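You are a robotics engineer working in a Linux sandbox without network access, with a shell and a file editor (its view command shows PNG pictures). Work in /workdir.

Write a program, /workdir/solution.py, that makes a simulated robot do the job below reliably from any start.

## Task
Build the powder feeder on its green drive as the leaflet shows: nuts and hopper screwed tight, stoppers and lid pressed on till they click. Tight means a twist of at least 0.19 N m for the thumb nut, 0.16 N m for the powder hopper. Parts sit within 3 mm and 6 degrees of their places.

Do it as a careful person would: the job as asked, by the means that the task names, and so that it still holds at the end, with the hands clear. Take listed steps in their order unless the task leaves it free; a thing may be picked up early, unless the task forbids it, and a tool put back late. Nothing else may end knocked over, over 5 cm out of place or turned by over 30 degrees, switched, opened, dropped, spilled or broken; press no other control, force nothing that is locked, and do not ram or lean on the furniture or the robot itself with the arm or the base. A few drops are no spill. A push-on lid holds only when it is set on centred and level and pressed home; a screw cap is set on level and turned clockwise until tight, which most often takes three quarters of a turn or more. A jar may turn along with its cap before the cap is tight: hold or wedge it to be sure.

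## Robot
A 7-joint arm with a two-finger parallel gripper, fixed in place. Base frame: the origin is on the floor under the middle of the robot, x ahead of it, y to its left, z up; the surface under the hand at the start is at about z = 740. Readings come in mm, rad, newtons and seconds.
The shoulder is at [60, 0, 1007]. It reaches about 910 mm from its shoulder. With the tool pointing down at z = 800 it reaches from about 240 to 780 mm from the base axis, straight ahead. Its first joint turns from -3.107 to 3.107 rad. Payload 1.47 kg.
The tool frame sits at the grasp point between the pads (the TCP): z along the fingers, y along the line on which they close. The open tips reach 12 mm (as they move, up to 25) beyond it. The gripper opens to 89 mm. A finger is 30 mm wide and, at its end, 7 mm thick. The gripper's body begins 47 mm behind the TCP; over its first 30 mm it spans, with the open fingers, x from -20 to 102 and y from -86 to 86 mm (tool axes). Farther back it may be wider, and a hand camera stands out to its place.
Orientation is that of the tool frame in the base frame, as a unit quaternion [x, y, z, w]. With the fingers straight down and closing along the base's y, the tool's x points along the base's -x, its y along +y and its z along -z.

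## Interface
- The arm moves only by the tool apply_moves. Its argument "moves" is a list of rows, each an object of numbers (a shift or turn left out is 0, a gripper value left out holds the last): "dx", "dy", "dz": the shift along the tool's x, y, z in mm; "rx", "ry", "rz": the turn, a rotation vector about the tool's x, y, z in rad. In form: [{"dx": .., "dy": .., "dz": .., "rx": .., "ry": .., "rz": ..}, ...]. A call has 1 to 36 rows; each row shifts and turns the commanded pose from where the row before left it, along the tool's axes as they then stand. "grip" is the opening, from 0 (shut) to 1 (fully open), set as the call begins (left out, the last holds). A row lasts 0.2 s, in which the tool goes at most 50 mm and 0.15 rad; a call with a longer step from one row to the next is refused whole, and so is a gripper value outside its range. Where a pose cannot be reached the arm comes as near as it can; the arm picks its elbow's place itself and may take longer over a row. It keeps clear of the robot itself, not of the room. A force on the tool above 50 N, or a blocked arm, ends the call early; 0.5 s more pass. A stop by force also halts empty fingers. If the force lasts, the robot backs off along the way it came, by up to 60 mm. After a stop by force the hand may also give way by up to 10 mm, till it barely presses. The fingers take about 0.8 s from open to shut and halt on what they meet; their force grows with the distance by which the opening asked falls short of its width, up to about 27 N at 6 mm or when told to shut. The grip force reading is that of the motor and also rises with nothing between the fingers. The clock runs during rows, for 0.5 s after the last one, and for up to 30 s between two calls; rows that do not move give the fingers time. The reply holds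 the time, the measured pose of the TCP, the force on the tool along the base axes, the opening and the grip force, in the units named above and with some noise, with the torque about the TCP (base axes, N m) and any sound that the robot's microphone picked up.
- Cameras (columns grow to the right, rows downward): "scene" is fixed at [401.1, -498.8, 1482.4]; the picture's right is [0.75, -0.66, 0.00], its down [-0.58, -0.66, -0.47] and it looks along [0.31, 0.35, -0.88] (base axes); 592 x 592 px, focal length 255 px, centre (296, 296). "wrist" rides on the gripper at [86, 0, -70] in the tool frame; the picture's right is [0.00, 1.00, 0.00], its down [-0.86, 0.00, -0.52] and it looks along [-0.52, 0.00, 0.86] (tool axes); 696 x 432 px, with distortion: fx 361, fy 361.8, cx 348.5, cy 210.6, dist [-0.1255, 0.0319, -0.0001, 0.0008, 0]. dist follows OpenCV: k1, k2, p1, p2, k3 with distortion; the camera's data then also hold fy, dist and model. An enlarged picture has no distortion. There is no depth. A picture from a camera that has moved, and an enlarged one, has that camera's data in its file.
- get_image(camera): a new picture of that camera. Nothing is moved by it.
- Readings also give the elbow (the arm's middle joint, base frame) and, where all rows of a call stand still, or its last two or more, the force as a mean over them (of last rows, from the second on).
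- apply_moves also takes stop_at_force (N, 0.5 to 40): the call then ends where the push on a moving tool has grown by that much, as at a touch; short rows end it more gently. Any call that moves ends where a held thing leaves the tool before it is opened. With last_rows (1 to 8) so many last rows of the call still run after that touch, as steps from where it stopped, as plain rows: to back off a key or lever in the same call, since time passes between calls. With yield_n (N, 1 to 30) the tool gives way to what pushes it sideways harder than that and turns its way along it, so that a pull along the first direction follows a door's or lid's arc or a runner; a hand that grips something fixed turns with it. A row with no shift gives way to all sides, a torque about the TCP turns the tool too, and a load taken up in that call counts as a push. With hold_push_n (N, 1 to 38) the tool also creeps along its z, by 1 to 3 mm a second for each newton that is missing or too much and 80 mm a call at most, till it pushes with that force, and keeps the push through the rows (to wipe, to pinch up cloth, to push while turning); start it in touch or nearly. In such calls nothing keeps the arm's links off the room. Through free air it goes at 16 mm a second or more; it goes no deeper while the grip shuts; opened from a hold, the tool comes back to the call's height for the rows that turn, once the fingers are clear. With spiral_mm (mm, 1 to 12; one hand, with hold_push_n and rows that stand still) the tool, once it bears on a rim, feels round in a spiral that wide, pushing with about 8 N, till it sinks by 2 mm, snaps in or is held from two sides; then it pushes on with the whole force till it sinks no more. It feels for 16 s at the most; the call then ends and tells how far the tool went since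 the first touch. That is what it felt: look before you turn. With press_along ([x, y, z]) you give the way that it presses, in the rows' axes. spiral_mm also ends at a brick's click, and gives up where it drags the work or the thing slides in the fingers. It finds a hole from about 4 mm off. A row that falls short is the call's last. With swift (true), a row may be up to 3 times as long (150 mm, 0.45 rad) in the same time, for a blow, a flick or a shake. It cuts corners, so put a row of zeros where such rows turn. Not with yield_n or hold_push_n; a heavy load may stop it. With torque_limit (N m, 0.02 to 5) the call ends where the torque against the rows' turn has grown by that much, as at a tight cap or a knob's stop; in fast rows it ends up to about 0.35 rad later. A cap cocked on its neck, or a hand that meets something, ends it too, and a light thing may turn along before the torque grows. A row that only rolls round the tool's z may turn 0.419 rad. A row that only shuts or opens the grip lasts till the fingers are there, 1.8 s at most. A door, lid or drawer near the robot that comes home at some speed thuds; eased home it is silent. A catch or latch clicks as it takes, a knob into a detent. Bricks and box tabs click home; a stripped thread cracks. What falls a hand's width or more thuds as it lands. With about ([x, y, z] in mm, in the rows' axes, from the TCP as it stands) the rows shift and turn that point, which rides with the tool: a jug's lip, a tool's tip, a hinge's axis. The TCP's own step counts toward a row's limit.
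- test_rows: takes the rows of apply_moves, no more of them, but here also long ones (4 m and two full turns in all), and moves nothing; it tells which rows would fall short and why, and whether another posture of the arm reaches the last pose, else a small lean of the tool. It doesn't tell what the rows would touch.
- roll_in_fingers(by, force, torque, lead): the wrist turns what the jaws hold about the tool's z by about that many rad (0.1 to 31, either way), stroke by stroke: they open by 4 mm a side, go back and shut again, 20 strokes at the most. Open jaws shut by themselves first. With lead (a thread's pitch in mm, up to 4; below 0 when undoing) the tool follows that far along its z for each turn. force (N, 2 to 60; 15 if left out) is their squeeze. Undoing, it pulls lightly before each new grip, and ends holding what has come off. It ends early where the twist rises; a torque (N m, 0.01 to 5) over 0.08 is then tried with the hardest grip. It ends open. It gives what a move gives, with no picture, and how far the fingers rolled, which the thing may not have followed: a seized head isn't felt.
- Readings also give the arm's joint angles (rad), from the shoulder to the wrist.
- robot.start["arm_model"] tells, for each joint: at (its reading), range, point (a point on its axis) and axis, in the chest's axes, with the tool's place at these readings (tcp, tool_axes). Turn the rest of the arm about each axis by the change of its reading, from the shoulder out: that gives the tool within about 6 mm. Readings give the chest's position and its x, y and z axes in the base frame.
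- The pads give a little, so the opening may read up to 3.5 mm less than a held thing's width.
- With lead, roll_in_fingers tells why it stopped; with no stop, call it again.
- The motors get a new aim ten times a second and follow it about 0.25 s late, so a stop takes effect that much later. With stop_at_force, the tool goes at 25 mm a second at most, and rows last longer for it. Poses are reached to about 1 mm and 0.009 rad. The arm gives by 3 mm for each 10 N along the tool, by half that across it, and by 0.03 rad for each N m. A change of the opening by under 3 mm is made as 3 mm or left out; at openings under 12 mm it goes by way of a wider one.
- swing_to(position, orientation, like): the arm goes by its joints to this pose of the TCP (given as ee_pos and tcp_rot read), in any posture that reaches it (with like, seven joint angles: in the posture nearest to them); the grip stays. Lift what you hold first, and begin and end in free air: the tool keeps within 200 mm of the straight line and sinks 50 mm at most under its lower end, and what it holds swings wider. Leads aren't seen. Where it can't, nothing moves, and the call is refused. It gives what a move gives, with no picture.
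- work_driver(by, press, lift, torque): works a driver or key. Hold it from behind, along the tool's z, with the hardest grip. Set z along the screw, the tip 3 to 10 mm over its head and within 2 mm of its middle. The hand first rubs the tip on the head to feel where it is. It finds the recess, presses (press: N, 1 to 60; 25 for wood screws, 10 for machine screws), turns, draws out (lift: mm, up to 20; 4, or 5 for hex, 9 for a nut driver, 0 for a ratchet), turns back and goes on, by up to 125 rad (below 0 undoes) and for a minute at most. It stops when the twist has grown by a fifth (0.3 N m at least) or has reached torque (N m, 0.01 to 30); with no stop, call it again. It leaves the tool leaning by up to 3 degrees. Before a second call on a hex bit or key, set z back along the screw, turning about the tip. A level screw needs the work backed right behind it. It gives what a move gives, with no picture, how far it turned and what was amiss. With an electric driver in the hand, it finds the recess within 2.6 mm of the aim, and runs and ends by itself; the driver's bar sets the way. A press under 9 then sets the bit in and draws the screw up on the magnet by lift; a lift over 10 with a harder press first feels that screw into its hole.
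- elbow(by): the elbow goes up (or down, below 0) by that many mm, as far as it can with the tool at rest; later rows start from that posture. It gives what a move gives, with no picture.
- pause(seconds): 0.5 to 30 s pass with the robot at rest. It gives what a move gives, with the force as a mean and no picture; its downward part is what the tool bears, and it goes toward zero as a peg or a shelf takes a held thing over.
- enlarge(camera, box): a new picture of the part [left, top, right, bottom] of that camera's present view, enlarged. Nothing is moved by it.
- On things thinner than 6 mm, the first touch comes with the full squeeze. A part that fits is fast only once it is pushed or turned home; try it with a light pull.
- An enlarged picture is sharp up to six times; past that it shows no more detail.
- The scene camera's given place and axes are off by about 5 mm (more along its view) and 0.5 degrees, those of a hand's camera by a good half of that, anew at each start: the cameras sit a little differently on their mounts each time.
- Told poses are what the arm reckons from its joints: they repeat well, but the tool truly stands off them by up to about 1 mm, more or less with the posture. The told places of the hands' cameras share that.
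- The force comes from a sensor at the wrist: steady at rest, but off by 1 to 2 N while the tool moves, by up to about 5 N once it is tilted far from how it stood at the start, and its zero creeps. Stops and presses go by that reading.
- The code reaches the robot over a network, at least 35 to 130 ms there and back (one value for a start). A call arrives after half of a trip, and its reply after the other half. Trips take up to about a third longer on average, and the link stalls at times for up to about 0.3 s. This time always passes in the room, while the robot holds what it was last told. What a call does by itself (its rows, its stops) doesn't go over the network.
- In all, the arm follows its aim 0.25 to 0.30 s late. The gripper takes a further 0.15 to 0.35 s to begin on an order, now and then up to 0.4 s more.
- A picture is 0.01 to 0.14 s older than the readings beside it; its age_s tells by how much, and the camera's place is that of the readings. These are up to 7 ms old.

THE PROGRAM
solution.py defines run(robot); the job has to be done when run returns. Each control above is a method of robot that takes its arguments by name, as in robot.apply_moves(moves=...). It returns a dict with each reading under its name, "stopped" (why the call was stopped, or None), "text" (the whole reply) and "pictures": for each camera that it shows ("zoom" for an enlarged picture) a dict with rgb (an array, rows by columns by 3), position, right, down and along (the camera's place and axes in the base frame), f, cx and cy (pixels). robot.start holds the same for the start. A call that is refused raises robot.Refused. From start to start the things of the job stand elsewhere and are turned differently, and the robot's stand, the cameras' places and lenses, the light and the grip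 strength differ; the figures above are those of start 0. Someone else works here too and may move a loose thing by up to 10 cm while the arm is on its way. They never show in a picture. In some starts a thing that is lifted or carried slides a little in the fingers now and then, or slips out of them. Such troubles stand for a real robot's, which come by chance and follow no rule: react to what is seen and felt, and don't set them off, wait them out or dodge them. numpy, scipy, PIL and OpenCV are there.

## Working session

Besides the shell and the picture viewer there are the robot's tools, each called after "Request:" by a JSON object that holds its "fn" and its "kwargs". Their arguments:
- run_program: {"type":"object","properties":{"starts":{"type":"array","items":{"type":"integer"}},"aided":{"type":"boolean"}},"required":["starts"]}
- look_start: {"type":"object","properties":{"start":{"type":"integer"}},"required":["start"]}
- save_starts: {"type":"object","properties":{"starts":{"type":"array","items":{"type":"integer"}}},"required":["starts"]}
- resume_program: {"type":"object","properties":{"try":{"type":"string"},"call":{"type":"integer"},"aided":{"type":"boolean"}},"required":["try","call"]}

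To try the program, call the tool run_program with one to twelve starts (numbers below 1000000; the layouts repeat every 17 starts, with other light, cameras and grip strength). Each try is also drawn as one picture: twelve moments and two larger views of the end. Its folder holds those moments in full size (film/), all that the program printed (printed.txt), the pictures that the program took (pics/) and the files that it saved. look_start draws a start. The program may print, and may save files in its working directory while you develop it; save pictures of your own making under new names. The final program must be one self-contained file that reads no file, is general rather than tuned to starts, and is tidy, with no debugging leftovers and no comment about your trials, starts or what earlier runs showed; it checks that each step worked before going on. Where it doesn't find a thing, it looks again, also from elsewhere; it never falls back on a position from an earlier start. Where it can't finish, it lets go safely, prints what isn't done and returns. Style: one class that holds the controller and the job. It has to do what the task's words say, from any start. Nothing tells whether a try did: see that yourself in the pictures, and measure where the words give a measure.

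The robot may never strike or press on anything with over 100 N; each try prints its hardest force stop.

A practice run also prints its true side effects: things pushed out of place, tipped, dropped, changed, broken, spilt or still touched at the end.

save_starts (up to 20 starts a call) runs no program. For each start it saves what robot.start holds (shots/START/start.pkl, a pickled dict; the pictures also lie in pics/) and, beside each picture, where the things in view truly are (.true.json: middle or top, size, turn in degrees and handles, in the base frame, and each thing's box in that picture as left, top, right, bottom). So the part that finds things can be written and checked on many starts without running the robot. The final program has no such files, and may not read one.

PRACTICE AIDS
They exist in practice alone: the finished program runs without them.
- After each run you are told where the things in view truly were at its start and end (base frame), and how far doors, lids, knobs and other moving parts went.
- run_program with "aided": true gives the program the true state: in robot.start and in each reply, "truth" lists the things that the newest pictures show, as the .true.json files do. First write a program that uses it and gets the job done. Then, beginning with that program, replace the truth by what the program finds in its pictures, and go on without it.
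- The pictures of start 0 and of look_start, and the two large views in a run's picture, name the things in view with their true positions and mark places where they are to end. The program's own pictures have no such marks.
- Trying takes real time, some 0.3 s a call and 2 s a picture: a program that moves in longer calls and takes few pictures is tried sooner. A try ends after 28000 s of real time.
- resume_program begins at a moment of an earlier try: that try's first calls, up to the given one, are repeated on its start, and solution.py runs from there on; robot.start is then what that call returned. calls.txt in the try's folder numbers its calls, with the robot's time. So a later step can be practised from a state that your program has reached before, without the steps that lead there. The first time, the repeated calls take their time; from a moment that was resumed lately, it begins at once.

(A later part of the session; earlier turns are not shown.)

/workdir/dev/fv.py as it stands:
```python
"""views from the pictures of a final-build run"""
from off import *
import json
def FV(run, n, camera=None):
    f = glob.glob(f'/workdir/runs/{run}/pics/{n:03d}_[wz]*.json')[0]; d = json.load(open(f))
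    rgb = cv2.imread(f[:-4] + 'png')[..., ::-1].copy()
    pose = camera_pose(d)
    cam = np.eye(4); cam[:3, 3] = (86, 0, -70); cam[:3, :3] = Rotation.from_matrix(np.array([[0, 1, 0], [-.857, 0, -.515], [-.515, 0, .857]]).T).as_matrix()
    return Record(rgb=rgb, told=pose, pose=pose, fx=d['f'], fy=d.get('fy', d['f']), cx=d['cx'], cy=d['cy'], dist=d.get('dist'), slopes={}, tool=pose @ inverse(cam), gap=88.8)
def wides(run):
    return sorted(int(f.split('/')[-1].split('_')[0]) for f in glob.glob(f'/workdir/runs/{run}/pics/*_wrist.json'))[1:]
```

```bash
cd /workdir; cp dev/final_053.py solution.py; sed -n 1,330p solution.py
```

```text
"""Builds the powder feeder on its green drive, in the order of the leaflet.

Lengths are in mm. A pose is a 4 x 4 matrix; a part's frame has its origin in the
middle of its underside and z up along its axis.
"""
from contextlib import suppress
from itertools import product, takewhile
from types import SimpleNamespace as Record

import cv2
import numpy as np
from scipy import ndimage
from scipy.optimize import least_squares
from scipy.spatial import KDTree
from scipy.spatial.transform import Rotation

UP = np.array([0.0, 0.0, 1.0])
BENCH = 740.0
LOOKOUT = BENCH + 330
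WITHIN_REACH = ((310, 980), (-560, 560))
EASY_SLACK, EASY_BEND = 9.0, 18.0
FULL_GAP = 88.8
FINGER_HALF_WIDTH = 15.5
LARGE = 60.0


# ---------------------------------------------------------------- geometry

def unit(v):
    return np.asarray(v, float) / (np.linalg.norm(v, axis=-1, keepdims=True) + 1e-12)


def shift(x=0.0, y=0.0, z=0.0):
    pose = np.eye(4)
    pose[:3, 3] = x, y, z
    return pose


def turn(x=0.0, y=0.0, z=0.0):
    """The pose that turns by a rotation vector, in degrees."""
    pose = np.eye(4)
    pose[:3, :3] = Rotation.from_rotvec([x, y, z], degrees=True).as_matrix()
    return pose


def nudge(six):
    return shift(*six[:3]) @ turn(*six[3:])


def apply(pose, points):
    return np.asarray(points, float) @ pose[:3, :3].T + pose[:3, 3]


def apply_each(poses, points):
    return points @ poses[:, :3, :3].transpose(0, 2, 1) + poses[:, None, :3, 3]


def inverse(pose):
    return np.linalg.inv(pose)


def heading_of(v):
    return np.degrees(np.arctan2(v[1], v[0]))


def wrap(degrees):
    return (degrees + 180) % 360 - 180


def angle_between(a, b):
    return np.degrees(np.arccos(np.clip(unit(a) @ unit(b), -1, 1)))


def turn_between(a, b):
    return np.degrees(Rotation.from_matrix(a[:3, :3].T @ b[:3, :3]).magnitude())


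def tilt_of(pose):
    return angle_between(pose[:3, 2], UP)


def downward(heading, lean=0.0):
    """Fingers down with the camera toward the heading, the tips leaning that way too."""
    return turn(z=heading) @ turn(y=-lean) @ turn(x=180)


HOME = shift(560, 0, LOOKOUT) @ downward(0, 10)


def between(a, b, share):
    spin = Rotation.from_matrix(a[:3, :3].T @ b[:3, :3]).as_rotvec(degrees=True)
    pose = a @ turn(*(spin * share))
    pose[:3, 3] += share * (b[:3, 3] - a[:3, 3])
    return pose


def circle(x, y, radius, z, spacing=1.2):
    """Points and tangents of a level circle."""
    count = int(np.clip(2 * np.pi * radius / spacing, 16, 120))
    a = (np.arange(count) + 0.5) * 2 * np.pi / count
    c, s = np.cos(a), np.sin(a)
    return np.c_[x + radius * c, y + radius * s, np.full(count, z)], np.c_[-s, c, 0 * a]


def segment(a, b, spacing=1.5):
    """Points and tangents of a straight edge."""
    a, b = np.array(a, float), np.array(b, float)
    count = int(np.clip(np.linalg.norm(b - a) / spacing, 2, 40))
    share = (np.arange(count)[:, None] + 0.5) / count
    return a + share * (b - a), np.tile(unit(b - a), (count, 1))


def rectangle(x0, x1, y0, y1, z, spacing=1.5):
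    corners = [(x0, y0, z), (x1, y0, z), (x1, y1, z), (x0, y1, z)]
    return [segment(corners[i - 1], corners[i], spacing) for i in range(4)]


def plate(x0, x1, y0, y1, z):
    return [segment((x, y0, z), (x, y1, z), 4) for x in np.linspace(x0, x1, (x1 - x0) // 4)]


# ---------------------------------------------------------------- the parts

def band(radius, low, top, slant=90):
    """Where the pads take a part: by a band of that radius, closing at that slant to its axis.

    A part that is taken askew may twist in the fingers, so it counts as held down to a small gap.
    """
    across, along = np.sin(np.radians(slant)), np.cos(np.radians(slant))
    width, askew = 2 * radius * across + (top - low) * along, 0 < slant < 90
    return Record(radius=radius, low=low, top=top, across=across, along=along, askew=askew, width=width,
                  least=2.5 if askew else width - 3.8)


def anyhow(radius, height):
    """Holds for a small part that lies too near something to be taken properly."""
    return [band(radius, 0, height, slant) for slant in range(0, 90, 15)]


def shape(name, section, face, holds=(), marks=(), bulk=(), period=0, reversible=False):
    """A turned part.

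    section: the (radius, height) corners of its cross-section.
    face: the height of its telling level face, then its coloured rings (colour, radii, x, y).
    holds: the band by which it is fitted, then any by which it can be shifted when that is out of reach.
    marks: further edges that show on it; bulk: further edges that stand in the way.
    period: the turn about its axis after which it looks the same again; 0 if it is round.
    reversible: whether it is the same either way up.
    """
    section = np.array(section, float)
    solid = np.zeros((int(section[:, 1].max() * 10) + 3, int(section[:, 0].max() * 10) + 3), np.uint8)
    cv2.fillPoly(solid, [np.round(section * 10).astype(np.int32) + (0, 1)], 1)
    solid = ndimage.binary_erosion(solid, np.ones((3, 3)), border_value=1)
    shell = [edge[0] for edge in bulk]
    for a, b in zip(section, np.roll(section, -1, 0)):
        for radius, z in np.linspace(a, b, int(np.linalg.norm(b - a) / 10) + 1, endpoint=False):
            shell.append(circle(0, 0, radius, z, 6)[0])
    shell, (radius, height) = np.vstack(shell), section.max(0)
    return Record(name=name, face=face, section=section, solid=solid, holds=holds, period=period,
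                  keyed=period >= 180, reversible=reversible, radius=radius, height=height,
                  edges=[circle(0, 0, r, z) for r, z in section if r > 0] + list(marks), shell=shell,
                  size=2 * np.linalg.norm(shell - height / 2 * UP, axis=1).max(),
                  stands=shell[shell[:, 2] < 1.5, 0].max() > height / 6, lies=height > shell[:, 0].max())


def washer_section(bore, radius):
    return [(bore, .5), (bore + .5, 0), (radius - .4, 0), (radius, .4),
            (radius, 3.6), (radius - .4, 4), (bore + .5, 4), (bore, 3.5)]


def fin_edges():
    for angle in range(0, 360, 60):
        for y in (-1.55, 1.55):
            yield segment(*apply(turn(z=angle), [(5, y, 56.6), (21.4, y, 56.6)]), 2.5)


DRIVE_HEIGHT = 40.0
TRAY_HEIGHT, PEG_HEIGHT = 22.0, 8.0
PLATTER_TOP = 4.0
STUD_Y, STUD_TOP = 61.0, 54.0
COVER_THICKNESS = 8.0
NECK_X = 16.0
STIRRER_PLAY = 3.5
NUT_TWIST, HOPPER_TWIST, FIRM_TWIST = 0.19, 0.16, 0.3
SHOE_HOLES = {'black': (-42, -17), 'white': (-42, 17)}
STOPPER_HOLES = {'red': (-53, -58), 'blue': (-53, 58)}
STUD_HOLES = [(-NECK_X, STUD_Y), (-NECK_X, -STUD_Y)]

DRIVE = shape(
    'drive', [(0, .5), (41, .5), (41, 1.8), (39.5, 4), (5, 4), (5, 22.1), (3.8, 23.6), (0, 23.6)],
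    face=(2, ('metal', 8, 37, 0, 0), *[('green', 0, 12, x, y) for x in (-38, 38) for y in (-63, 63)]),
    marks=[circle(0, y, r, z, .4) for y in (STUD_Y, -STUD_Y) for r, z in ((2, STUD_TOP), (3, 52.5))],
    bulk=plate(-56, 56, -81, 81, 0) + plate(-12, 12, -103, 103, 8 - DRIVE_HEIGHT)
    + [segment((0, y, 0), (0, y, STUD_TOP + 3), 4) for y in (STUD_Y, -STUD_Y)], period=180)
THRUST_WASHER = shape('white thrust washer', washer_section(5.3, 15.95),
                      face=(4, ('white', 7, 14, 0, 0)), holds=[band(16, -4, 4)], reversible=True)
BRASS_WASHER = shape('brass washer', washer_section(3.4, 9),
                     face=(4, ('brass', 4, 8, 0, 0)), holds=[band(9, -4, 4)], reversible=True)
DISC = shape(
    'metering disc',
    [(5.35, 0), (37.3, 0), (37.3, 3.8), (36.5, 4.6), (9.6, 5.2), (9.6, 14.25), (9, 14.85), (5.35, 14.85)],
    face=(4, ('brass', 14, 34, 0, 0)), holds=[band(9.6, 6, 15.4), band(37.3, -4, 4)])
RING = shape('chamber ring', [(41.6, .5), (49, .5), (49, 25.6), (42.5, 26), (41.7, 24.6)],
             face=(26, ('blue', 43, 48, 0, 0)), holds=[band(4.7, 15.5, 26)], reversible=True)
COVER = shape(
    'chamber cover', [(8, 8), (15, 8), (15, 23), (14.1, 24), (8.8, 24), (8, 23.1)],
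    face=(8, *[('metal', 0, 20, 10, y) for y in (-50, 50)],
          *[(colour, 3, 9, *at) for colour, at in STOPPER_HOLES.items()]),
    marks=rectangle(-67, 35, -76, 76, 8)
    + [circle(*at, 3.5, 8, .6) for at in STUD_HOLES]
    + [circle(*at, r, 8) for at in SHOE_HOLES.values() for r in (6.5, 12)]
    + [circle(*at, r, 8) for at in STOPPER_HOLES.values() for r in (3.5, 9)],
    bulk=plate(-67, 35, -76, 76, 8) + rectangle(-67, 35, -76, 76, 0, 6),
    holds=[band(15, 10, 24)], period=360)
NUT = shape(
    'thumb nut',
    [(3.35, .8), (4.15, 0), (6.5, 0), (7, .5), (7, 7.05), (12, 7.05), (12.4, 7.45),
     (12.4, 16.6), (12, 17), (4.15, 17), (3.35, 16.2)],
    face=(17, ('metal', 5, 11, 0, 0)), holds=[band(12.5, 9.5, 17), *anyhow(12.5, 17)])
SHOES = {colour: shape(
    f'{colour} shoe', [(0, 0), (4.6, 0), (5.9, 1.3), (5.9, 19.6), (9, 19.6), (9, 34.4), (8.4, 35), (0, 35)],
    face=(35, (colour, 0, 7, 0, 0)), holds=[band(9, 24, 35), *anyhow(9, 35)])
    for colour in SHOE_HOLES}
STOPPERS = {colour: shape(
    f'{colour} stopper',
    [(0, 0), (1, 0), (2.9, 2), (2.9, 8.5), (4.5, 8.5), (4.5, 14.3), (6.9, 14.3), (6.9, 27.5), (6.4, 28), (0, 28)],
    face=(28, (colour, 0, 5, 0, 0)), holds=[band(7, 16, 28), *anyhow(7, 28)])
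    for colour in STOPPER_HOLES}
HOPPER = shape(
    'powder hopper',
    [(15.5, 0), (19.15, 0), (19.15, 18.55), (26.95, 36.75), (26.95, 49.4), (26.95, 79.3), (26.95, 96),
     (23.9, 96), (23.9, 37), (8, 16), (8, 14), (15.5, 14)],
    face=(96, ('metal', 0, 26, 0, 0)), holds=[band(27, 74, 96), band(27, 38, 60)])
STIRRER = shape(
    'stirrer',
    [(0, 57), (3, 57), (3, 78.2), (6, 78.2), (6, 101.5), (5.5, 102), (0, 102)],
    face=(102, ('red', 0, 5, 0, 0)), marks=fin_edges(),
    bulk=[circle(0, 0, r, z, 6) for r, z in ((3, 0), (7, 6), (3, 20), (22, 34), (22, 45), (22, 57))],
    holds=[band(6, 86, 102), band(22, 34, 57, slant=85)], period=60)
LID = shape(
    'hopper lid', [(0, 1), (29.8, 1), (29.8, 13.2), (28.8, 14.2), (12, 14.2), (12, 33), (11, 34), (0, 34)],
    face=(14, ('black', 0, 27, 0, 0)), holds=[band(12, 18, 34), band(29.8, 1, 14)])


# The plainest things come first: what stands where they do cannot be another part.
KIT = [DRIVE, COVER, RING, DISC, HOPPER, LID, STIRRER, THRUST_WASHER, SHOES['white'], *STOPPERS.values(),
       BRASS_WASHER, BRASS_WASHER, NUT, NUT, SHOES['black']]


def middle_of(kind, pose):
    return apply(pose, (0, 0, kind.height / 2))


def lying_at(kind, spot, heading, tilt=90.0):
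    """The pose of a part that rests on a spot, with its top tilted toward the heading."""
    pose = turn(z=heading) @ turn(y=tilt) @ shift(z=-kind.height / 2)
    return shift(*spot) @ shift(z=-apply(pose, kind.shell)[:, 2].min()) @ pose


def is_seated(kind, pose, seat):
    turned = turn_between(pose, seat) if kind.keyed else tilt_of(pose)
    return turned < 5 and np.linalg.norm(middle_of(kind, pose) - middle_of(kind, seat)) < max(2.5, kind.height / 24)


def outline(kind, eye):
    """The edges of a part that show from the eye, as points and tangents in its frame."""
    edges = list(kind.edges)
    toward, away = np.arctan2(eye[1], eye[0]), np.hypot(eye[0], eye[1])
    for (r0, z0), (r1, z1) in zip(kind.section, np.roll(kind.section, -1, 0)):
        if z1 - z0 > 3:
            grazing = (r0 + (eye[2] - z0) * (r1 - r0) / (z1 - z0)) / max(away, 1e-6)
            for a in toward + np.arccos(grazing) * np.array([1, -1]) if abs(grazing) < 1 else ():
                c, s = np.cos(a), np.sin(a)
                edges.append(segment((r0 * c, r0 * s, z0), (r1 * c, r1 * s, z1), 1.0))
    points, tangents = (np.vstack(column) for column in zip(*edges))
    steps = np.r_[0.2:2:0.2, 2:110:1.0]
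    rays = points[:, None] + unit(eye - points)[:, None] * steps[:, None]
    rows = np.clip(np.round(rays[..., 2] * 10) + 1, 0, kind.solid.shape[0] - 1).astype(int)
    columns = np.minimum(np.hypot(rays[..., 0], rays[..., 1]) * 10 + .5, kind.solid.shape[1] - 1)
    shown = ~kind.solid[rows, columns.astype(int)].any(1)
    return points[shown], tangents[shown]


# ---------------------------------------------------------------- the hand

def tip_reach(gap):
    """How far the fingertips stand beyond the TCP."""
    return np.interp(gap, [0, 8, 26, 36, 53, 74, 88.8], [23.9, 24.4, 24.5, 23.8, 21.8, 17, 11.9])


def hand_boxes(gap):
    """The fingers and the gripper's body as boxes (low corner, high corner) in the tool frame."""
    g, tip = gap / 2, tip_reach(gap)
    finger = np.array([
        [(-16, g, tip - 42), (16, g + 8, tip + .3)],
        [(-10, g, tip - 42), (10, g + 14, tip - 9)],
        [(-15, g - 2, tip - 70), (15, g + 22, tip - 38)],
        [(-9, g + 10, tip - 95), (9, 57 + .35 * gap, tip - 52)]])
    other = np.sort(finger * (1, -1, 1), axis=1)
    body = np.array([
        [(-26, -53, -150), (26, 53, -47)], [(-38, -50, -285), (38, 50, -95)],
        [(-58, -16, -122), (-30, 16, -84)], [(35, -6, -132), (80, 6, -88)],
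        [(74, -15, -103), (111, 15, -65)]])
    return np.concatenate([finger, other, body])


def lowest_tip(pose, gap):
    """The lowest corner of the fingertips."""
    corners = apply(pose, [(x, y, tip_reach(gap)) for x in (-FINGER_HALF_WIDTH, FINGER_HALF_WIDTH)
                           for y in (-gap / 2 - 7, gap / 2 + 7)])
    return corners[:, 2].min()


def behind_fingers(view, points):
    """Which points the fingers hide from the hand camera."""
    to_tool = inverse(view.tool)
    eye = apply(to_tool, view.pose[:3, 3])
    rays = (apply(to_tool, points) - eye)[..., None, None, :]
    share = (hand_boxes(view.gap - 1.6)[:8] - eye) / np.where(np.abs(rays) < 1e-6, 1e-6, rays)
    enter, leave = share.min(-2).max(-1), share.max(-2).min(-1)
    return ((enter < leave) & (enter < 1) & (leave > 0)).any(-1)


# ---------------------------------------------------------------- pictures

def camera_pose(picture):
    pose = shift(*picture['position'])
    axes = np.array([picture['right'], picture['down'], picture['along']], float).T
    pose[:3, :3] = Rotation.from_matrix(axes).as_matrix()
    return pose
```

```bash
cd /workdir; grep -n "^class \|^def \|open(\|print(\|pickle\|truth\|import " solution.py; grep -n "#" solution.py | cut -c1-170; python3 -m pyflakes solution.py 2>&1 | head
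```

```text
6:from contextlib import suppress
7:from itertools import product, takewhile
8:from types import SimpleNamespace as Record
10:import cv2
11:import numpy as np
12:from scipy import ndimage
13:from scipy.optimize import least_squares
14:from scipy.spatial import KDTree
15:from scipy.spatial.transform import Rotation
29:def unit(v):
33:def shift(x=0.0, y=0.0, z=0.0):
39:def turn(x=0.0, y=0.0, z=0.0):
46:def nudge(six):
50:def apply(pose, points):
54:def apply_each(poses, points):
58:def inverse(pose):
62:def heading_of(v):
66:def wrap(degrees):
70:def angle_between(a, b):
74:def turn_between(a, b):
78:def tilt_of(pose):
82:def downward(heading, lean=0.0):
90:def between(a, b, share):
97:def circle(x, y, radius, z, spacing=1.2):
105:def segment(a, b, spacing=1.5):
113:def rectangle(x0, x1, y0, y1, z, spacing=1.5):
118:def plate(x0, x1, y0, y1, z):
124:def band(radius, low, top, slant=90):
135:def anyhow(radius, height):
140:def shape(name, section, face, holds=(), marks=(), bulk=(), period=0, reversible=False):
166:def washer_section(bore, radius):
171:def fin_edges():
250:def middle_of(kind, pose):
254:def lying_at(kind, spot, heading, tilt=90.0):
260:def is_seated(kind, pose, seat):
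265:def outline(kind, eye):
286:def tip_reach(gap):
291:def hand_boxes(gap):
307:def lowest_tip(pose, gap):
314:def behind_fingers(view, points):
326:def camera_pose(picture):
333:def project(view, points):
346:def in_picture(view, pixels, margin=0):
351:def sample(image, pixels):
358:def edge_strength(view, pixels, normals, blur):
374:def shown_edges(view, kind, pose):
383:def pixel_size(view, point):
387:def edge_scores(view, points, normals, trials, blur):
398:def search(view, kind, pose, shifts=(), turns=(), leans=()):
420:def moved(kind, pose, changes):
430:def steps_within(limit, step):
435:def sight(view, kind, pose):
440:def slide_search(view, kind, pose, radius, depth=0.0, spin=0.0):
444:def match_edges(view, kind, pose, reach):
461:def misfit(match, pose):
465:def refine(views, kind, pose, freedom):
485:def better_fit(view, kind, poses, freedom):
490:def shrunk(view, point, cell):
499:def attitudes(kind, heading):
508:def lie_of(views, kind, guess):
542:def meeting_point(eyes, points, trust=0.2):
568:def hues(kind):
572:def level_grid(window, z, spacing=CELL):
577:def add_tones(view):
591:def without(view, things):
600:def likeness(tones, colour):
609:def laid_flat(views, grid):
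618:def evidence(views, grid, colours):
630:def face_score(kind, angle, colours, edges):
651:def flank_score(kind, angle, colours, edges):
664:def correlate(image, stencil):
668:def sightings(views, kind, window, heights, lying=False):
684:def patches(views, kind, last):
697:def straight_run(points, least, beyond):
720:def tray_top(views):
733:def surroundings(views):
763:class FeederBuilder:
1662:                print(f'Looking again: {mishap}.')
1826:            print('The feeder is built.')
1828:            print(f'Stopped: {reason}. Not done: ' + '; '.join(name for name, _ in stages) + '.')
1834:def run(robot):
27:# ---------------------------------------------------------------- geometry
122:# ---------------------------------------------------------------- the parts
245:# The plainest things come first: what stands where they do cannot be another part.
284:# ---------------------------------------------------------------- the hand
324:# ---------------------------------------------------------------- pictures
551:# ---------------------------------------------------------------- finding things
554:# Range of brightness, tint (red and blue over green) and its tolerance: logarithms, against the bench.
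761:# ---------------------------------------------------------------- controller and job
787:    # ------------------------------------------------------------ moving
814:                # Rows are sent in round figures; what that leaves over is made up in the next one.
990:    # ------------------------------------------------------------ looking
1257:        # The part's size tells its distance less well than the seat's axis does.
1263:    # ------------------------------------------------------------ picking and placing
1274:        # Each variant: the lean, a shift across the pads, and a shift toward the part's top.
1494:            # The first time, the part may just have been moved; after that, the sighting itself is in doubt.
1526:            # Where it fell, other things may hide it from the camera; it is looked at again before it is let go.
1669:    # ------------------------------------------------------------ pressing and screwing
1680:        # The arm gives outward under load, so a push that is to go straight down aims a little inward.
1773:    # ------------------------------------------------------------ the job
python3.13: No module named pyflakes
```

Request:
{"fn": "run_program", "kwargs": {"starts": [610,611,612,613,614,615,616,617,618,619,620,621]}}

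```text
start 610: the program ran to its end; ended at 1438 s after 562 calls; force stops 0; side effects: none; picture: runs/055_start610/film.png
truly, at the start (base frame, mm): white thrust washer middle [712.0, 85.0, 771.0], turned 90.0 degrees; metering disc middle [739.0, -430.0, 748.0], turned 73.0 degrees; chamber ring middle [716.0, -293.0, 753.0], turned 116.0 degrees; chamber cover middle [547.0, -252.0, 752.0], turned -82.0 degrees; brass washer middle [660.0, 80.0, 771.0], turned 90.0 degrees; brass washer middle [660.0, 130.0, 771.0], turned 90.0 degrees; spreader shoe middle [608.0, 80.0, 760.0], turned 90.0 degrees; suction shoe middle [608.0, 130.0, 760.0], turned 90.0 degrees; stirrer middle [785.0, 120.0, 795.0], turned 90.0 degrees; thumb nut middle [644.0, 173.0, 770.0], turned 95.0 degrees; thumb nut middle [688.0, 221.0, 770.0], turned 64.0 degrees; gas stopper middle [608.0, 180.0, 768.0], turned 90.0 degrees; outlet stopper middle [608.0, 230.0, 768.0], turned 90.0 degrees; powder hopper middle [510.0, -394.0, 788.0], turned -60.0 degrees; hopper lid middle [778.0, 245.0, 757.0], turned 121.0 degrees
truly, at the end (base frame, mm): chamber ring middle [650.0, -80.0, 793.0], turned 96.0 degrees; chamber cover middle [650.0, -81.0, 818.0], turned -90.0 degrees; brass washer middle [650.0, -141.0, 816.0], turned 57.0 degrees; brass washer middle [651.0, -19.0, 816.0], turned 85.0 degrees; spreader shoe middle [625.0, -63.0, 812.0], turned 20.0 degrees; suction shoe middle [625.0, -98.0, 812.0], turned 80.0 degrees; thumb nut middle [650.0, -141.0, 826.0], turned -78.0 degrees; thumb nut middle [650.0, -19.0, 826.0], turned -5.0 degrees; gas stopper middle [614.0, -22.0, 820.0], turned 81.0 degrees; outlet stopper middle [613.0, -138.0,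 820.0], turned 60.0 degrees; powder hopper middle [666.0, -81.0, 864.0], turned -29.0 degrees; hopper lid middle [666.0, -81.0, 921.0], turned 101.0 degrees
The feeder is built.

start 611: the program ran to its end; ended at 1828 s after 770 calls; force stops 0; side effects: none; picture: runs/055_start611/film.png
truly, at the start (base frame, mm): white thrust washer middle [712.0, 85.0, 771.0], turned 90.0 degrees; metering disc middle [779.0, -374.0, 748.0], turned 88.0 degrees; chamber ring middle [774.0, -209.0, 753.0], turned 62.0 degrees; chamber cover middle [576.0, -273.0, 752.0], turned -61.0 degrees; brass washer middle [660.0, 80.0, 771.0], turned 90.0 degrees; brass washer middle [660.0, 130.0, 771.0], turned 90.0 degrees; spreader shoe middle [608.0, 80.0, 760.0], turned 90.0 degrees; suction shoe middle [608.0, 130.0, 760.0], turned 90.0 degrees; stirrer middle [785.0, 120.0, 795.0], turned 90.0 degrees; thumb nut middle [685.0, 185.0, 770.0], turned 92.0 degrees; thumb nut middle [684.0, 230.0, 770.0], turned 111.0 degrees; powder hopper middle [684.0, -438.0, 788.0], turned -80.0 degrees; hopper lid middle [796.0, 198.0, 757.0], turned 74.0 degrees; locating pin middle [570.0, -511.0, 763.0], turned 90.0 degrees; locating pin middle [570.0, -557.0, 763.0], turned 90.0 degrees; brass bush middle [616.0, -511.0, 764.0], turned 90.0 degrees
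truly, at the end (base frame, mm): chamber ring middle [650.0, -80.0, 793.0], turned 51.0 degrees; chamber cover middle [650.0, -79.0, 818.0], turned -91.0 degrees; brass washer middle [650.0, -141.0, 816.0], turned 47.0 degrees; brass washer middle [650.0, -19.0, 816.0], turned 29.0 degrees; spreader shoe middle [624.0, -62.0, 812.0], turned 100.0 degrees; suction shoe middle [624.0, -96.0, 812.0], turned 80.0 degrees; thumb nut middle [650.0, -19.0, 826.0], turned -92.0 degrees; thumb nut middle [650.0, -141.0, 826.0], turned 7.0 degrees; gas stopper middle [614.0, -21.0, 820.0], turned 100.0 degrees; outlet stopper middle [613.0, -137.0, 820.0], turned 39.0 degrees; powder hopper middle [666.0, -79.0, 864.0], turned -30.0 degrees; hopper lid middle [666.0, -79.0, 922.0], turned 54.0 degrees
Looking again: the fingers missed the metering disc.
Looking again: the fingers could not get round the metering disc.
Looking again: the fingers could not get round the metering disc.
The feeder is built.

start 612: the program ran to its end; ended at 1461 s after 569 calls; force stops 0; side effects: none; picture: runs/055_start612/film.png
truly, at the start (base frame, mm): white thrust washer middle [712.0, 85.0, 771.0], turned 90.0 degrees; metering disc middle [776.0, -376.0, 748.0], turned 104.0 degrees; chamber ring middle [716.0, -252.0, 753.0], turned 110.0 degrees; chamber cover middle [575.0, -285.0, 752.0], turned -81.0 degrees; brass washer middle [660.0, 80.0, 771.0], turned 90.0 degrees; brass washer middle [660.0, 130.0, 771.0], turned 90.0 degrees; suction shoe middle [608.0, 130.0, 760.0], turned 90.0 degrees; stirrer middle [785.0, 120.0, 795.0], turned 90.0 degrees; thumb nut middle [702.0, 187.0, 770.0], turned 90.0 degrees; thumb nut middle [655.0, 199.0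, 770.0], turned 98.0 degrees; gas stopper middle [608.0, 180.0, 768.0], turned 90.0 degrees; outlet stopper middle [608.0, 230.0, 768.0], turned 90.0 degrees; powder hopper middle [550.0, -454.0, 788.0], turned -87.0 degrees; hopper lid middle [891.0, 184.0, 757.0], turned 69.0 degrees
truly, at the end (base frame, mm): chamber cover middle [650.0, -80.0, 818.0], turned -90.0 degrees; brass washer middle [650.0, -141.0, 816.0], turned 57.0 degrees; brass washer middle [650.0, -19.0, 816.0], turned 44.0 degrees; spreader shoe middle [625.0, -62.0, 812.0], turned 20.0 degrees; suction shoe middle [625.0, -96.0, 812.0], turned 80.0 degrees; thumb nut middle [650.0, -19.0, 826.0], turned -23.0 degrees; thumb nut middle [650.0, -141.0, 826.0], turned -58.0 degrees; gas stopper middle [614.0, -21.0, 820.0], turned 81.0 degrees; outlet stopper middle [613.0, -137.0, 820.0], turned 60.0 degrees; powder hopper middle [666.0, -80.0, 864.0], turned -57.0 degrees; hopper lid middle [667.0, -80.0, 922.0], turned 69.0 degrees
The feeder is built.

start 613: the program ran to its end; ended at 1359 s after 543 calls; force stops 0; side effects: none; picture: runs/055_start613/film.png
truly, at the start (base frame, mm): white thrust washer middle [712.0, 85.0, 771.0], turned 90.0 degrees; metering disc middle [794.0, -360.0, 748.0], turned 89.0 degrees; chamber ring middle [770.0, -255.0, 753.0], turned 90.0 degrees; chamber cover middle [642.0, -271.0, 752.0], turned -83.0 degrees; brass washer middle [660.0, 80.0, 771.0], turned 90.0 degrees; brass washer middle [660.0, 130.0, 771.0], turned 90.0 degrees; spreader shoe middle [608.0, 80.0, 760.0], turned 90.0 degrees; suction shoe middle [608.0, 130.0, 760.0], turned 90.0 degrees; stirrer middle [785.0, 120.0, 795.0], turned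 90.0 degrees; thumb nut middle [680.0, 181.0, 770.0], turned 91.0 degrees; thumb nut middle [660.0, 230.0, 770.0], turned 90.0 degrees; gas stopper middle [608.0, 180.0, 768.0], turned 90.0 degrees; outlet stopper middle [608.0, 230.0, 768.0], turned 90.0 degrees; powder hopper middle [525.0, -309.0, 788.0], turned -65.0 degrees; hopper lid middle [890.0, 183.0, 757.0], turned 60.0 degrees
truly, at the end (base frame, mm): chamber ring middle [651.0, -80.0, 793.0], turned 60.0 degrees; chamber cover middle [651.0, -80.0, 818.0], turned -90.0 degrees; brass washer middle [650.0, -141.0, 816.0], turned 61.0 degrees; brass washer middle [650.0, -19.0, 816.0], turned 61.0 degrees; spreader shoe middle [625.0, -63.0, 812.0], turned 20.0 degrees; suction shoe middle [625.0, -97.0, 812.0], turned 80.0 degrees; thumb nut middle [650.0, -19.0, 826.0], turned 32.0 degrees; thumb nut middle [650.0, -141.0, 826.0], turned -72.0 degrees; gas stopper middle [614.0, -22.0, 820.0], turned 80.0 degrees; outlet stopper middle [613.0, -138.0, 820.0], turned 50.0 degrees; powder hopper middle [667.0, -80.0, 864.0], turned -45.0 degrees; hopper lid middle [667.0, -81.0, 922.0], turned 61.0 degrees
Looking again: the metering disc is not where it was seen.
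The feeder is built.

start 614: the program ran to its end; ended at 1814 s after 752 calls; force stops 0; side effects: none; picture: runs/055_start614/film.png
truly, at the start (base frame, mm): white thrust washer middle [712.0, 85.0, 771.0], turned 90.0 degrees; metering disc middle [801.0, -395.0, 748.0], turned 75.0 degrees; chamber ring middle [761.0, -212.0, 753.0], turned 76.0 degrees; chamber cover middle [599.0, -285.0, 752.0], turned -108.0 degrees; brass washer middle [660.0, 80.0, 771.0], turned 90.0 degrees; brass washer middle [660.0, 130.0, 771.0], turned 90.0 degrees; spreader shoe middle [608.0, 80.0, 760.0], turned 90.0 degrees; suction shoe middle [608.0, 130.0, 760.0], turned 90.0 degrees; stirrer middle [785.0, 120.0, 795.0], turned 90.0 degrees; thumb nut middle [698.0, 183.0, 770.0], turned 86.0 degrees; thumb nut middle [680.0, 240.0, 770.0], turned 85.0 degrees; gas stopper middle [608.0, 180.0, 768.0], turned 90.0 degrees; outlet stopper middle [608.0, 230.0, 768.0], turned 90.0 degrees; powder hopper middle [555.0, -444.0, 788.0], turned -129.0 degrees; hopper lid middle [765.0, 245.0, 757.0], turned 96.0 degrees
truly, at the end (base frame, mm): chamber ring middle [650.0, -79.0, 793.0], turned 95.0 degrees; chamber cover middle [650.0, -80.0, 818.0], turned -90.0 degrees; brass washer middle [650.0, -141.0, 816.0], turned 57.0 degrees; brass washer middle [651.0, -19.0, 816.0], turned 65.0 degrees; spreader shoe middle [625.0, -63.0, 812.0], turned 20.0 degrees; suction shoe middle [625.0, -97.0, 812.0], turned 80.0 degrees; thumb nut middle [650.0, -19.0, 826.0], turned 30.0 degrees; thumb nut middle [650.0, -141.0, 826.0], turned -95.0 degrees; gas stopper middle [614.0, -22.0, 820.0], turned 79.0 degrees; outlet stopper middle [613.0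, -138.0, 820.0], turned 49.0 degrees; powder hopper middle [666.0, -80.0, 864.0], turned -99.0 degrees; hopper lid middle [666.0, -80.0, 922.0], turned 73.0 degrees
Looking again: the thumb nut is not where it was seen.
Looking again: the fingers met something on their way round the thumb nut.
Looking again: the fingers met something on their way round the thumb nut.
Looking again: the fingers could not get round the thumb nut.
Looking again: the fingers met something on their way round the thumb nut.
Looking again: the powder hopper slipped out of the fingers.
The feeder is built.

start 615: the program ran to its end; ended at 1417 s after 566 calls; force stops 0; side effects: none; picture: runs/055_start615/film.png
truly, at the start (base frame, mm): white thrust washer middle [712.0, 85.0, 771.0], turned 90.0 degrees; metering disc middle [744.0, -383.0, 748.0], turned 105.0 degrees; chamber ring middle [744.0, -234.0, 753.0], turned 124.0 degrees; chamber cover middle [565.0, -255.0, 752.0], turned -62.0 degrees; brass washer middle [660.0, 80.0, 771.0], turned 90.0 degrees; brass washer middle [660.0, 130.0, 771.0], turned 90.0 degrees; spreader shoe middle [608.0, 80.0, 760.0], turned 90.0 degrees; suction shoe middle [608.0, 130.0, 760.0], turned 90.0 degrees; stirrer middle [785.0, 120.0, 795.0], turned 90.0 degrees; thumb nut middle [695.0, 181.0, 770.0], turned 103.0 degrees; thumb nut middle [675.0, 235.0, 770.0], turned 96.0 degrees; powder hopper middle [554.0, -447.0, 788.0], turned -86.0 degrees; hopper lid middle [835.0, 229.0, 757.0], turned 52.0 degrees; locating pin middle [570.0, -511.0, 763.0], turned 90.0 degrees; brass bush middle [616.0, -511.0, 764.0], turned 90.0 degrees; locating pin middle [570.0, -557.0, 763.0], turned 90.0 degrees
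truly, at the end (base frame, mm): chamber ring middle [649.0, -80.0, 793.0], turned 93.0 degrees; chamber cover middle [651.0, -80.0, 818.0], turned -90.0 degrees; brass washer middle [650.0, -141.0, 816.0], turned 52.0 degrees; brass washer middle [651.0, -19.0, 816.0], turned 77.0 degrees; spreader shoe middle [625.0, -63.0, 812.0], turned 20.0 degrees; suction shoe middle [625.0, -97.0, 812.0], turned 80.0 degrees; thumb nut middle [650.0, -19.0, 826.0], turned 78.0 degrees; thumb nut middle [650.0, -141.0, 826.0], turned -91.0 degrees; gas stopper middle [614.0, -22.0, 820.0], turned 81.0 degrees; outlet stopper middle [614.0, -138.0, 820.0], turned 61.0 degrees; powder hopper middle [667.0, -80.0, 864.0], turned -56.0 degrees; hopper lid middle [667.0, -80.0, 922.0], turned 33.0 degrees
The feeder is built.

start 616: the program ran to its end; ended at 1518 s after 586 calls; force stops 0; side effects: none; picture: runs/055_start616/film.png
truly, at the start (base frame, mm): white thrust washer middle [712.0, 85.0, 771.0], turned 90.0 degrees; metering disc middle [791.0, -412.0, 748.0], turned 90.0 degrees; chamber ring middle [756.0, -239.0, 753.0], turned 65.0 degrees; chamber cover middle [545.0, -253.0, 752.0], turned -59.0 degrees; brass washer middle [660.0, 80.0, 771.0], turned 90.0 degrees; brass washer middle [660.0, 130.0, 771.0], turned 90.0 degrees; spreader shoe middle [608.0, 80.0, 760.0], turned 90.0 degrees; suction shoe middle [608.0, 130.0, 760.0], turned 90.0 degrees; stirrer middle [785.0, 120.0, 795.0], turned 90.0 degrees; thumb nut middle [698.0, 185.0, 770.0], turned 103.0 degrees; thumb nut middle [650.0, 167.0, 770.0], turned 93.0 degrees; powder hopper middle [680.0, -369.0, 788.0], turned -73.0 degrees; hopper lid middle [803.0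, 230.0, 757.0], turned 70.0 degrees; locating pin middle [570.0, -511.0, 763.0], turned 90.0 degrees; brass bush middle [616.0, -511.0, 764.0], turned 90.0 degrees; locating pin middle [570.0, -557.0, 763.0], turned 90.0 degrees
truly, at the end (base frame, mm): chamber cover middle [651.0, -80.0, 818.0], turned -90.0 degrees; brass washer middle [650.0, -141.0, 816.0], turned 64.0 degrees; brass washer middle [650.0, -19.0, 816.0], turned 130.0 degrees; spreader shoe middle [624.0, -62.0, 812.0], turned 121.0 degrees; suction shoe middle [625.0, -96.0, 812.0], turned 80.0 degrees; thumb nut middle [650.0, -19.0, 826.0], turned 72.0 degrees; thumb nut middle [650.0, -141.0, 826.0], turned -98.0 degrees; gas stopper middle [614.0, -22.0, 821.0], turned 80.0 degrees; outlet stopper middle [614.0, -138.0, 820.0], turned 61.0 degrees; powder hopper middle [667.0, -80.0, 864.0], turned -43.0 degrees; hopper lid middle [667.0, -80.0, 922.0], turned 50.0 degrees
Looking again: the thumb nut slipped out of the fingers.
The feeder is built.

start 617: the program ran to its end; ended at 1395 s after 568 calls; force stops 0; side effects: none; picture: runs/055_start617/film.png
truly, at the start (base frame, mm): white thrust washer middle [712.0, 85.0, 771.0], turned 90.0 degrees; metering disc middle [751.0, -379.0, 748.0], turned 65.0 degrees; chamber ring middle [705.0, -218.0, 753.0], turned 116.0 degrees; chamber cover middle [531.0, -225.0, 752.0], turned -123.0 degrees; brass washer middle [660.0, 80.0, 771.0], turned 90.0 degrees; brass washer middle [660.0, 130.0, 771.0], turned 90.0 degrees; spreader shoe middle [608.0, 80.0, 760.0], turned 90.0 degrees; suction shoe middle [608.0, 130.0, 760.0], turned 90.0 degrees; stirrer middle [785.0, 120.0, 795.0], turned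 90.0 degrees; thumb nut middle [668.0, 168.0, 770.0], turned 83.0 degrees; thumb nut middle [679.0, 216.0, 770.0], turned 93.0 degrees; gas stopper middle [608.0, 180.0, 768.0], turned 90.0 degrees; outlet stopper middle [608.0, 230.0, 768.0], turned 90.0 degrees; powder hopper middle [634.0, -417.0, 788.0], turned -109.0 degrees; hopper lid middle [764.0, 249.0, 757.0], turned 79.0 degrees
truly, at the end (base frame, mm): chamber ring middle [650.0, -80.0, 793.0], turned 138.0 degrees; chamber cover middle [651.0, -80.0, 818.0], turned -90.0 degrees; brass washer middle [651.0, -141.0, 816.0], turned 57.0 degrees; brass washer middle [651.0, -19.0, 816.0], turned 36.0 degrees; spreader shoe middle [625.0, -63.0, 812.0], turned 100.0 degrees; suction shoe middle [625.0, -97.0, 812.0], turned 80.0 degrees; thumb nut middle [650.0, -141.0, 826.0], turned -99.0 degrees; thumb nut middle [650.0, -19.0, 826.0], turned 63.0 degrees; gas stopper middle [614.0, -22.0, 820.0], turned 81.0 degrees; outlet stopper middle [614.0, -138.0, 820.0], turned 60.0 degrees; powder hopper middle [667.0, -80.0, 864.0], turned -85.0 degrees; hopper lid middle [667.0, -80.0, 922.0], turned 59.0 degrees
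Looking again: the chamber ring is not where it was seen.
The feeder is built.

start 618: the program ran to its end; ended at 1483 s after 586 calls; force stops 0; side effects: none; picture: runs/055_start618/film.png
truly, at the start (base frame, mm): white thrust washer middle [712.0, 85.0, 771.0], turned 90.0 degrees; metering disc middle [814.0, -388.0, 748.0], turned 126.0 degrees; chamber ring middle [753.0, -201.0, 753.0], turned 90.0 degrees; chamber cover middle [629.0, -287.0, 752.0], turned -94.0 degrees; brass washer middle [660.0, 80.0, 771.0], turned 90.0 degrees; brass washer middle [660.0, 130.0, 771.0], turned 90.0 degrees; spreader shoe middle [608.0, 80.0, 760.0], turned 90.0 degrees; suction shoe middle [608.0, 130.0, 760.0], turned 90.0 degrees; stirrer middle [785.0, 120.0, 795.0], turned 90.0 degrees; thumb nut middle [674.0, 175.0, 770.0], turned 81.0 degrees; thumb nut middle [696.0, 226.0, 770.0], turned 103.0 degrees; powder hopper middle [664.0, -437.0, 788.0], turned -119.0 degrees; hopper lid middle [792.0, 220.0, 757.0], turned 95.0 degrees; locating pin middle [570.0, -511.0, 763.0], turned 90.0 degrees; brass bush middle [616.0, -511.0, 764.0], turned 90.0 degrees; locating pin middle [570.0, -557.0, 763.0], turned 90.0 degrees
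truly, at the end (base frame, mm): chamber ring middle [651.0, -80.0, 793.0], turned 100.0 degrees; chamber cover middle [650.0, -80.0, 818.0], turned -90.0 degrees; brass washer middle [650.0, -141.0, 816.0], turned 56.0 degrees; brass washer middle [651.0, -19.0, 816.0], turned 49.0 degrees; spreader shoe middle [624.0, -62.0, 812.0], turned 130.0 degrees; suction shoe middle [624.0, -96.0, 812.0], turned 80.0 degrees; thumb nut middle [650.0, -141.0, 826.0], turned -63.0 degrees; thumb nut middle [650.0, -19.0, 826.0], turned -21.0 degrees; gas stopper middle [614.0, -22.0, 820.0], turned 81.0 degrees; outlet stopper middle [613.0, -138.0, 820.0], turned 59.0 degrees; powder hopper middle [666.0, -80.0, 864.0], turned -99.0 degrees; hopper lid middle [666.0, -80.0, 921.0], turned 75.0 degrees
The feeder is built.

start 619: the program ran to its end; ended at 1365 s after 542 calls; force stops 0; side effects: none; picture: runs/055_start619/film.png
truly, at the start (base frame, mm): white thrust washer middle [712.0, 85.0, 771.0], turned 90.0 degrees; metering disc middle [780.0, -373.0, 748.0], turned 108.0 degrees; chamber ring middle [740.0, -231.0, 753.0], turned 86.0 degrees; chamber cover middle [590.0, -286.0, 752.0], turned -105.0 degrees; brass washer middle [660.0, 80.0, 771.0], turned 90.0 degrees; brass washer middle [660.0, 130.0, 771.0], turned 90.0 degrees; spreader shoe middle [608.0, 80.0, 760.0], turned 90.0 degrees; suction shoe middle [608.0, 130.0, 760.0], turned 90.0 degrees; stirrer middle [785.0, 120.0, 795.0], turned 90.0 degrees; thumb nut middle [649.0, 170.0, 770.0], turned 80.0 degrees; thumb nut middle [694.0, 234.0, 770.0], turned 97.0 degrees; gas stopper middle [608.0, 180.0, 768.0], turned 90.0 degrees; outlet stopper middle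 [608.0, 230.0, 768.0], turned 90.0 degrees; powder hopper middle [621.0, -439.0, 788.0], turned -97.0 degrees; hopper lid middle [783.0, 260.0, 757.0], turned 83.0 degrees
truly, at the end (base frame, mm): chamber ring middle [650.0, -80.0, 793.0], turned 86.0 degrees; chamber cover middle [651.0, -80.0, 818.0], turned -90.0 degrees; brass washer middle [650.0, -141.0, 816.0], turned 57.0 degrees; brass washer middle [651.0, -18.0, 816.0], turned 126.0 degrees; spreader shoe middle [624.0, -64.0, 812.0], turned 120.0 degrees; suction shoe middle [625.0, -97.0, 812.0], turned 80.0 degrees; thumb nut middle [650.0, -19.0, 826.0], turned 22.0 degrees; thumb nut middle [650.0, -141.0, 826.0], turned -80.0 degrees; gas stopper middle [614.0, -22.0, 820.0], turned 83.0 degrees; outlet stopper middle [614.0, -138.0, 820.0], turned 60.0 degrees; powder hopper middle [667.0, -80.0, 864.0], turned -65.0 degrees; hopper lid middle [667.0, -80.0, 922.0], turned 63.0 degrees
The feeder is built.

start 620: the program ran to its end; ended at 1554 s after 643 calls; force stops 0; side effects: none; picture: runs/055_start620/film.png
truly, at the start (base frame, mm): white thrust washer middle [712.0, 85.0, 771.0], turned 90.0 degrees; metering disc middle [774.0, -405.0, 748.0], turned 104.0 degrees; chamber ring middle [774.0, -226.0, 753.0], turned 89.0 degrees; chamber cover middle [624.0, -283.0, 752.0], turned -117.0 degrees; brass washer middle [660.0, 80.0, 771.0], turned 90.0 degrees; brass washer middle [660.0, 130.0, 771.0], turned 90.0 degrees; spreader shoe middle [608.0, 80.0, 760.0], turned 90.0 degrees; suction shoe middle [608.0, 130.0, 760.0], turned 90.0 degrees; stirrer middle [785.0, 120.0, 795.0], turned 90.0 degrees; thumb nut middle [701.0, 157.0, 770.0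], turned 90.0 degrees; thumb nut middle [660.0, 230.0, 770.0], turned 110.0 degrees; gas stopper middle [608.0, 180.0, 768.0], turned 90.0 degrees; outlet stopper middle [608.0, 230.0, 768.0], turned 90.0 degrees; powder hopper middle [630.0, -431.0, 788.0], turned -93.0 degrees; hopper lid middle [831.0, 248.0, 757.0], turned 97.0 degrees
truly, at the end (base frame, mm): chamber cover middle [650.0, -80.0, 818.0], turned -90.0 degrees; brass washer middle [650.0, -141.0, 816.0], turned 66.0 degrees; brass washer middle [650.0, -18.0, 816.0], turned 71.0 degrees; spreader shoe middle [625.0, -62.0, 812.0], turned 110.0 degrees; suction shoe middle [625.0, -96.0, 812.0], turned 80.0 degrees; thumb nut middle [650.0, -19.0, 826.0], turned 59.0 degrees; thumb nut middle [650.0, -141.0, 826.0], turned 47.0 degrees; gas stopper middle [614.0, -22.0, 820.0], turned 80.0 degrees; outlet stopper middle [613.0, -138.0, 820.0], turned 60.0 degrees; powder hopper middle [666.0, -80.0, 864.0], turned -63.0 degrees; hopper lid middle [666.0, -80.0, 921.0], turned 92.0 degrees
Looking again: the fingers missed the hopper lid.
Looking again: the hopper lid is not where it was seen.
Looking again: the fingers could not get round the hopper lid.
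The feeder is built.

start 621: the program ran to its end; ended at 1422 s after 598 calls; force stops 0; side effects: none; picture: runs/055_start621/film.png
truly, at the start (base frame, mm): white thrust washer middle [712.0, 85.0, 771.0], turned 90.0 degrees; metering disc middle [749.0, -380.0, 748.0], turned 90.0 degrees; chamber ring middle [681.0, -243.0, 753.0], turned 100.0 degrees; chamber cover middle [522.0, -182.0, 752.0], turned -62.0 degrees; brass washer middle [660.0, 80.0, 771.0], turned 90.0 degrees; brass washer middle [660.0, 130.0, 771.0], turned 90.0 degrees; spreader shoe middle [608.0, 80.0, 760.0], turned 90.0 degrees; suction shoe middle [608.0, 130.0, 760.0], turned 90.0 degrees; stirrer middle [785.0, 120.0, 795.0], turned 90.0 degrees; thumb nut middle [660.0, 180.0, 770.0], turned 90.0 degrees; thumb nut middle [703.0, 229.0, 770.0], turned 86.0 degrees; gas stopper middle [608.0, 180.0, 768.0], turned 90.0 degrees; outlet stopper middle [608.0, 230.0, 768.0], turned 90.0 degrees; powder hopper middle [581.0, -440.0, 788.0], turned -107.0 degrees; hopper lid middle [793.0, 251.0, 757.0], turned 90.0 degrees
truly, at the end (base frame, mm): chamber ring middle [651.0, -79.0, 793.0], turned 103.0 degrees; chamber cover middle [651.0, -80.0, 818.0], turned -90.0 degrees; brass washer middle [651.0, -141.0, 816.0], turned 58.0 degrees; brass washer middle [651.0, -19.0, 816.0], turned 59.0 degrees; spreader shoe middle [625.0, -63.0, 812.0], turned 20.0 degrees; suction shoe middle [625.0, -97.0, 812.0], turned 80.0 degrees; thumb nut middle [650.0, -19.0, 826.0], turned 50.0 degrees; thumb nut middle [650.0, -141.0, 826.0], turned -92.0 degrees; gas stopper middle [614.0, -22.0, 820.0], turned 80.0 degrees; outlet stopper middle [613.0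, -138.0, 820.0], turned 60.0 degrees; powder hopper middle [667.0, -80.0, 864.0], turned -72.0 degrees; hopper lid middle [666.0, -81.0, 921.0], turned 72.0 degrees
Looking again: the powder hopper slipped out of the fingers.
The feeder is built.
```

```bash
cd /workdir; cd dev; ./py hidden.py $(cd ../runs; ls -d 055_start*)
```

```text
055_start610 chamber ring no picture
055_start611 chamber ring no picture
055_start615 white thrust washer no picture
055_start615 metering disc no picture
055_start615 chamber ring no picture
055_start615 stirrer no picture
055_start617 stirrer no picture
055_start618 chamber ring no picture
055_start619 chamber ring no picture
```

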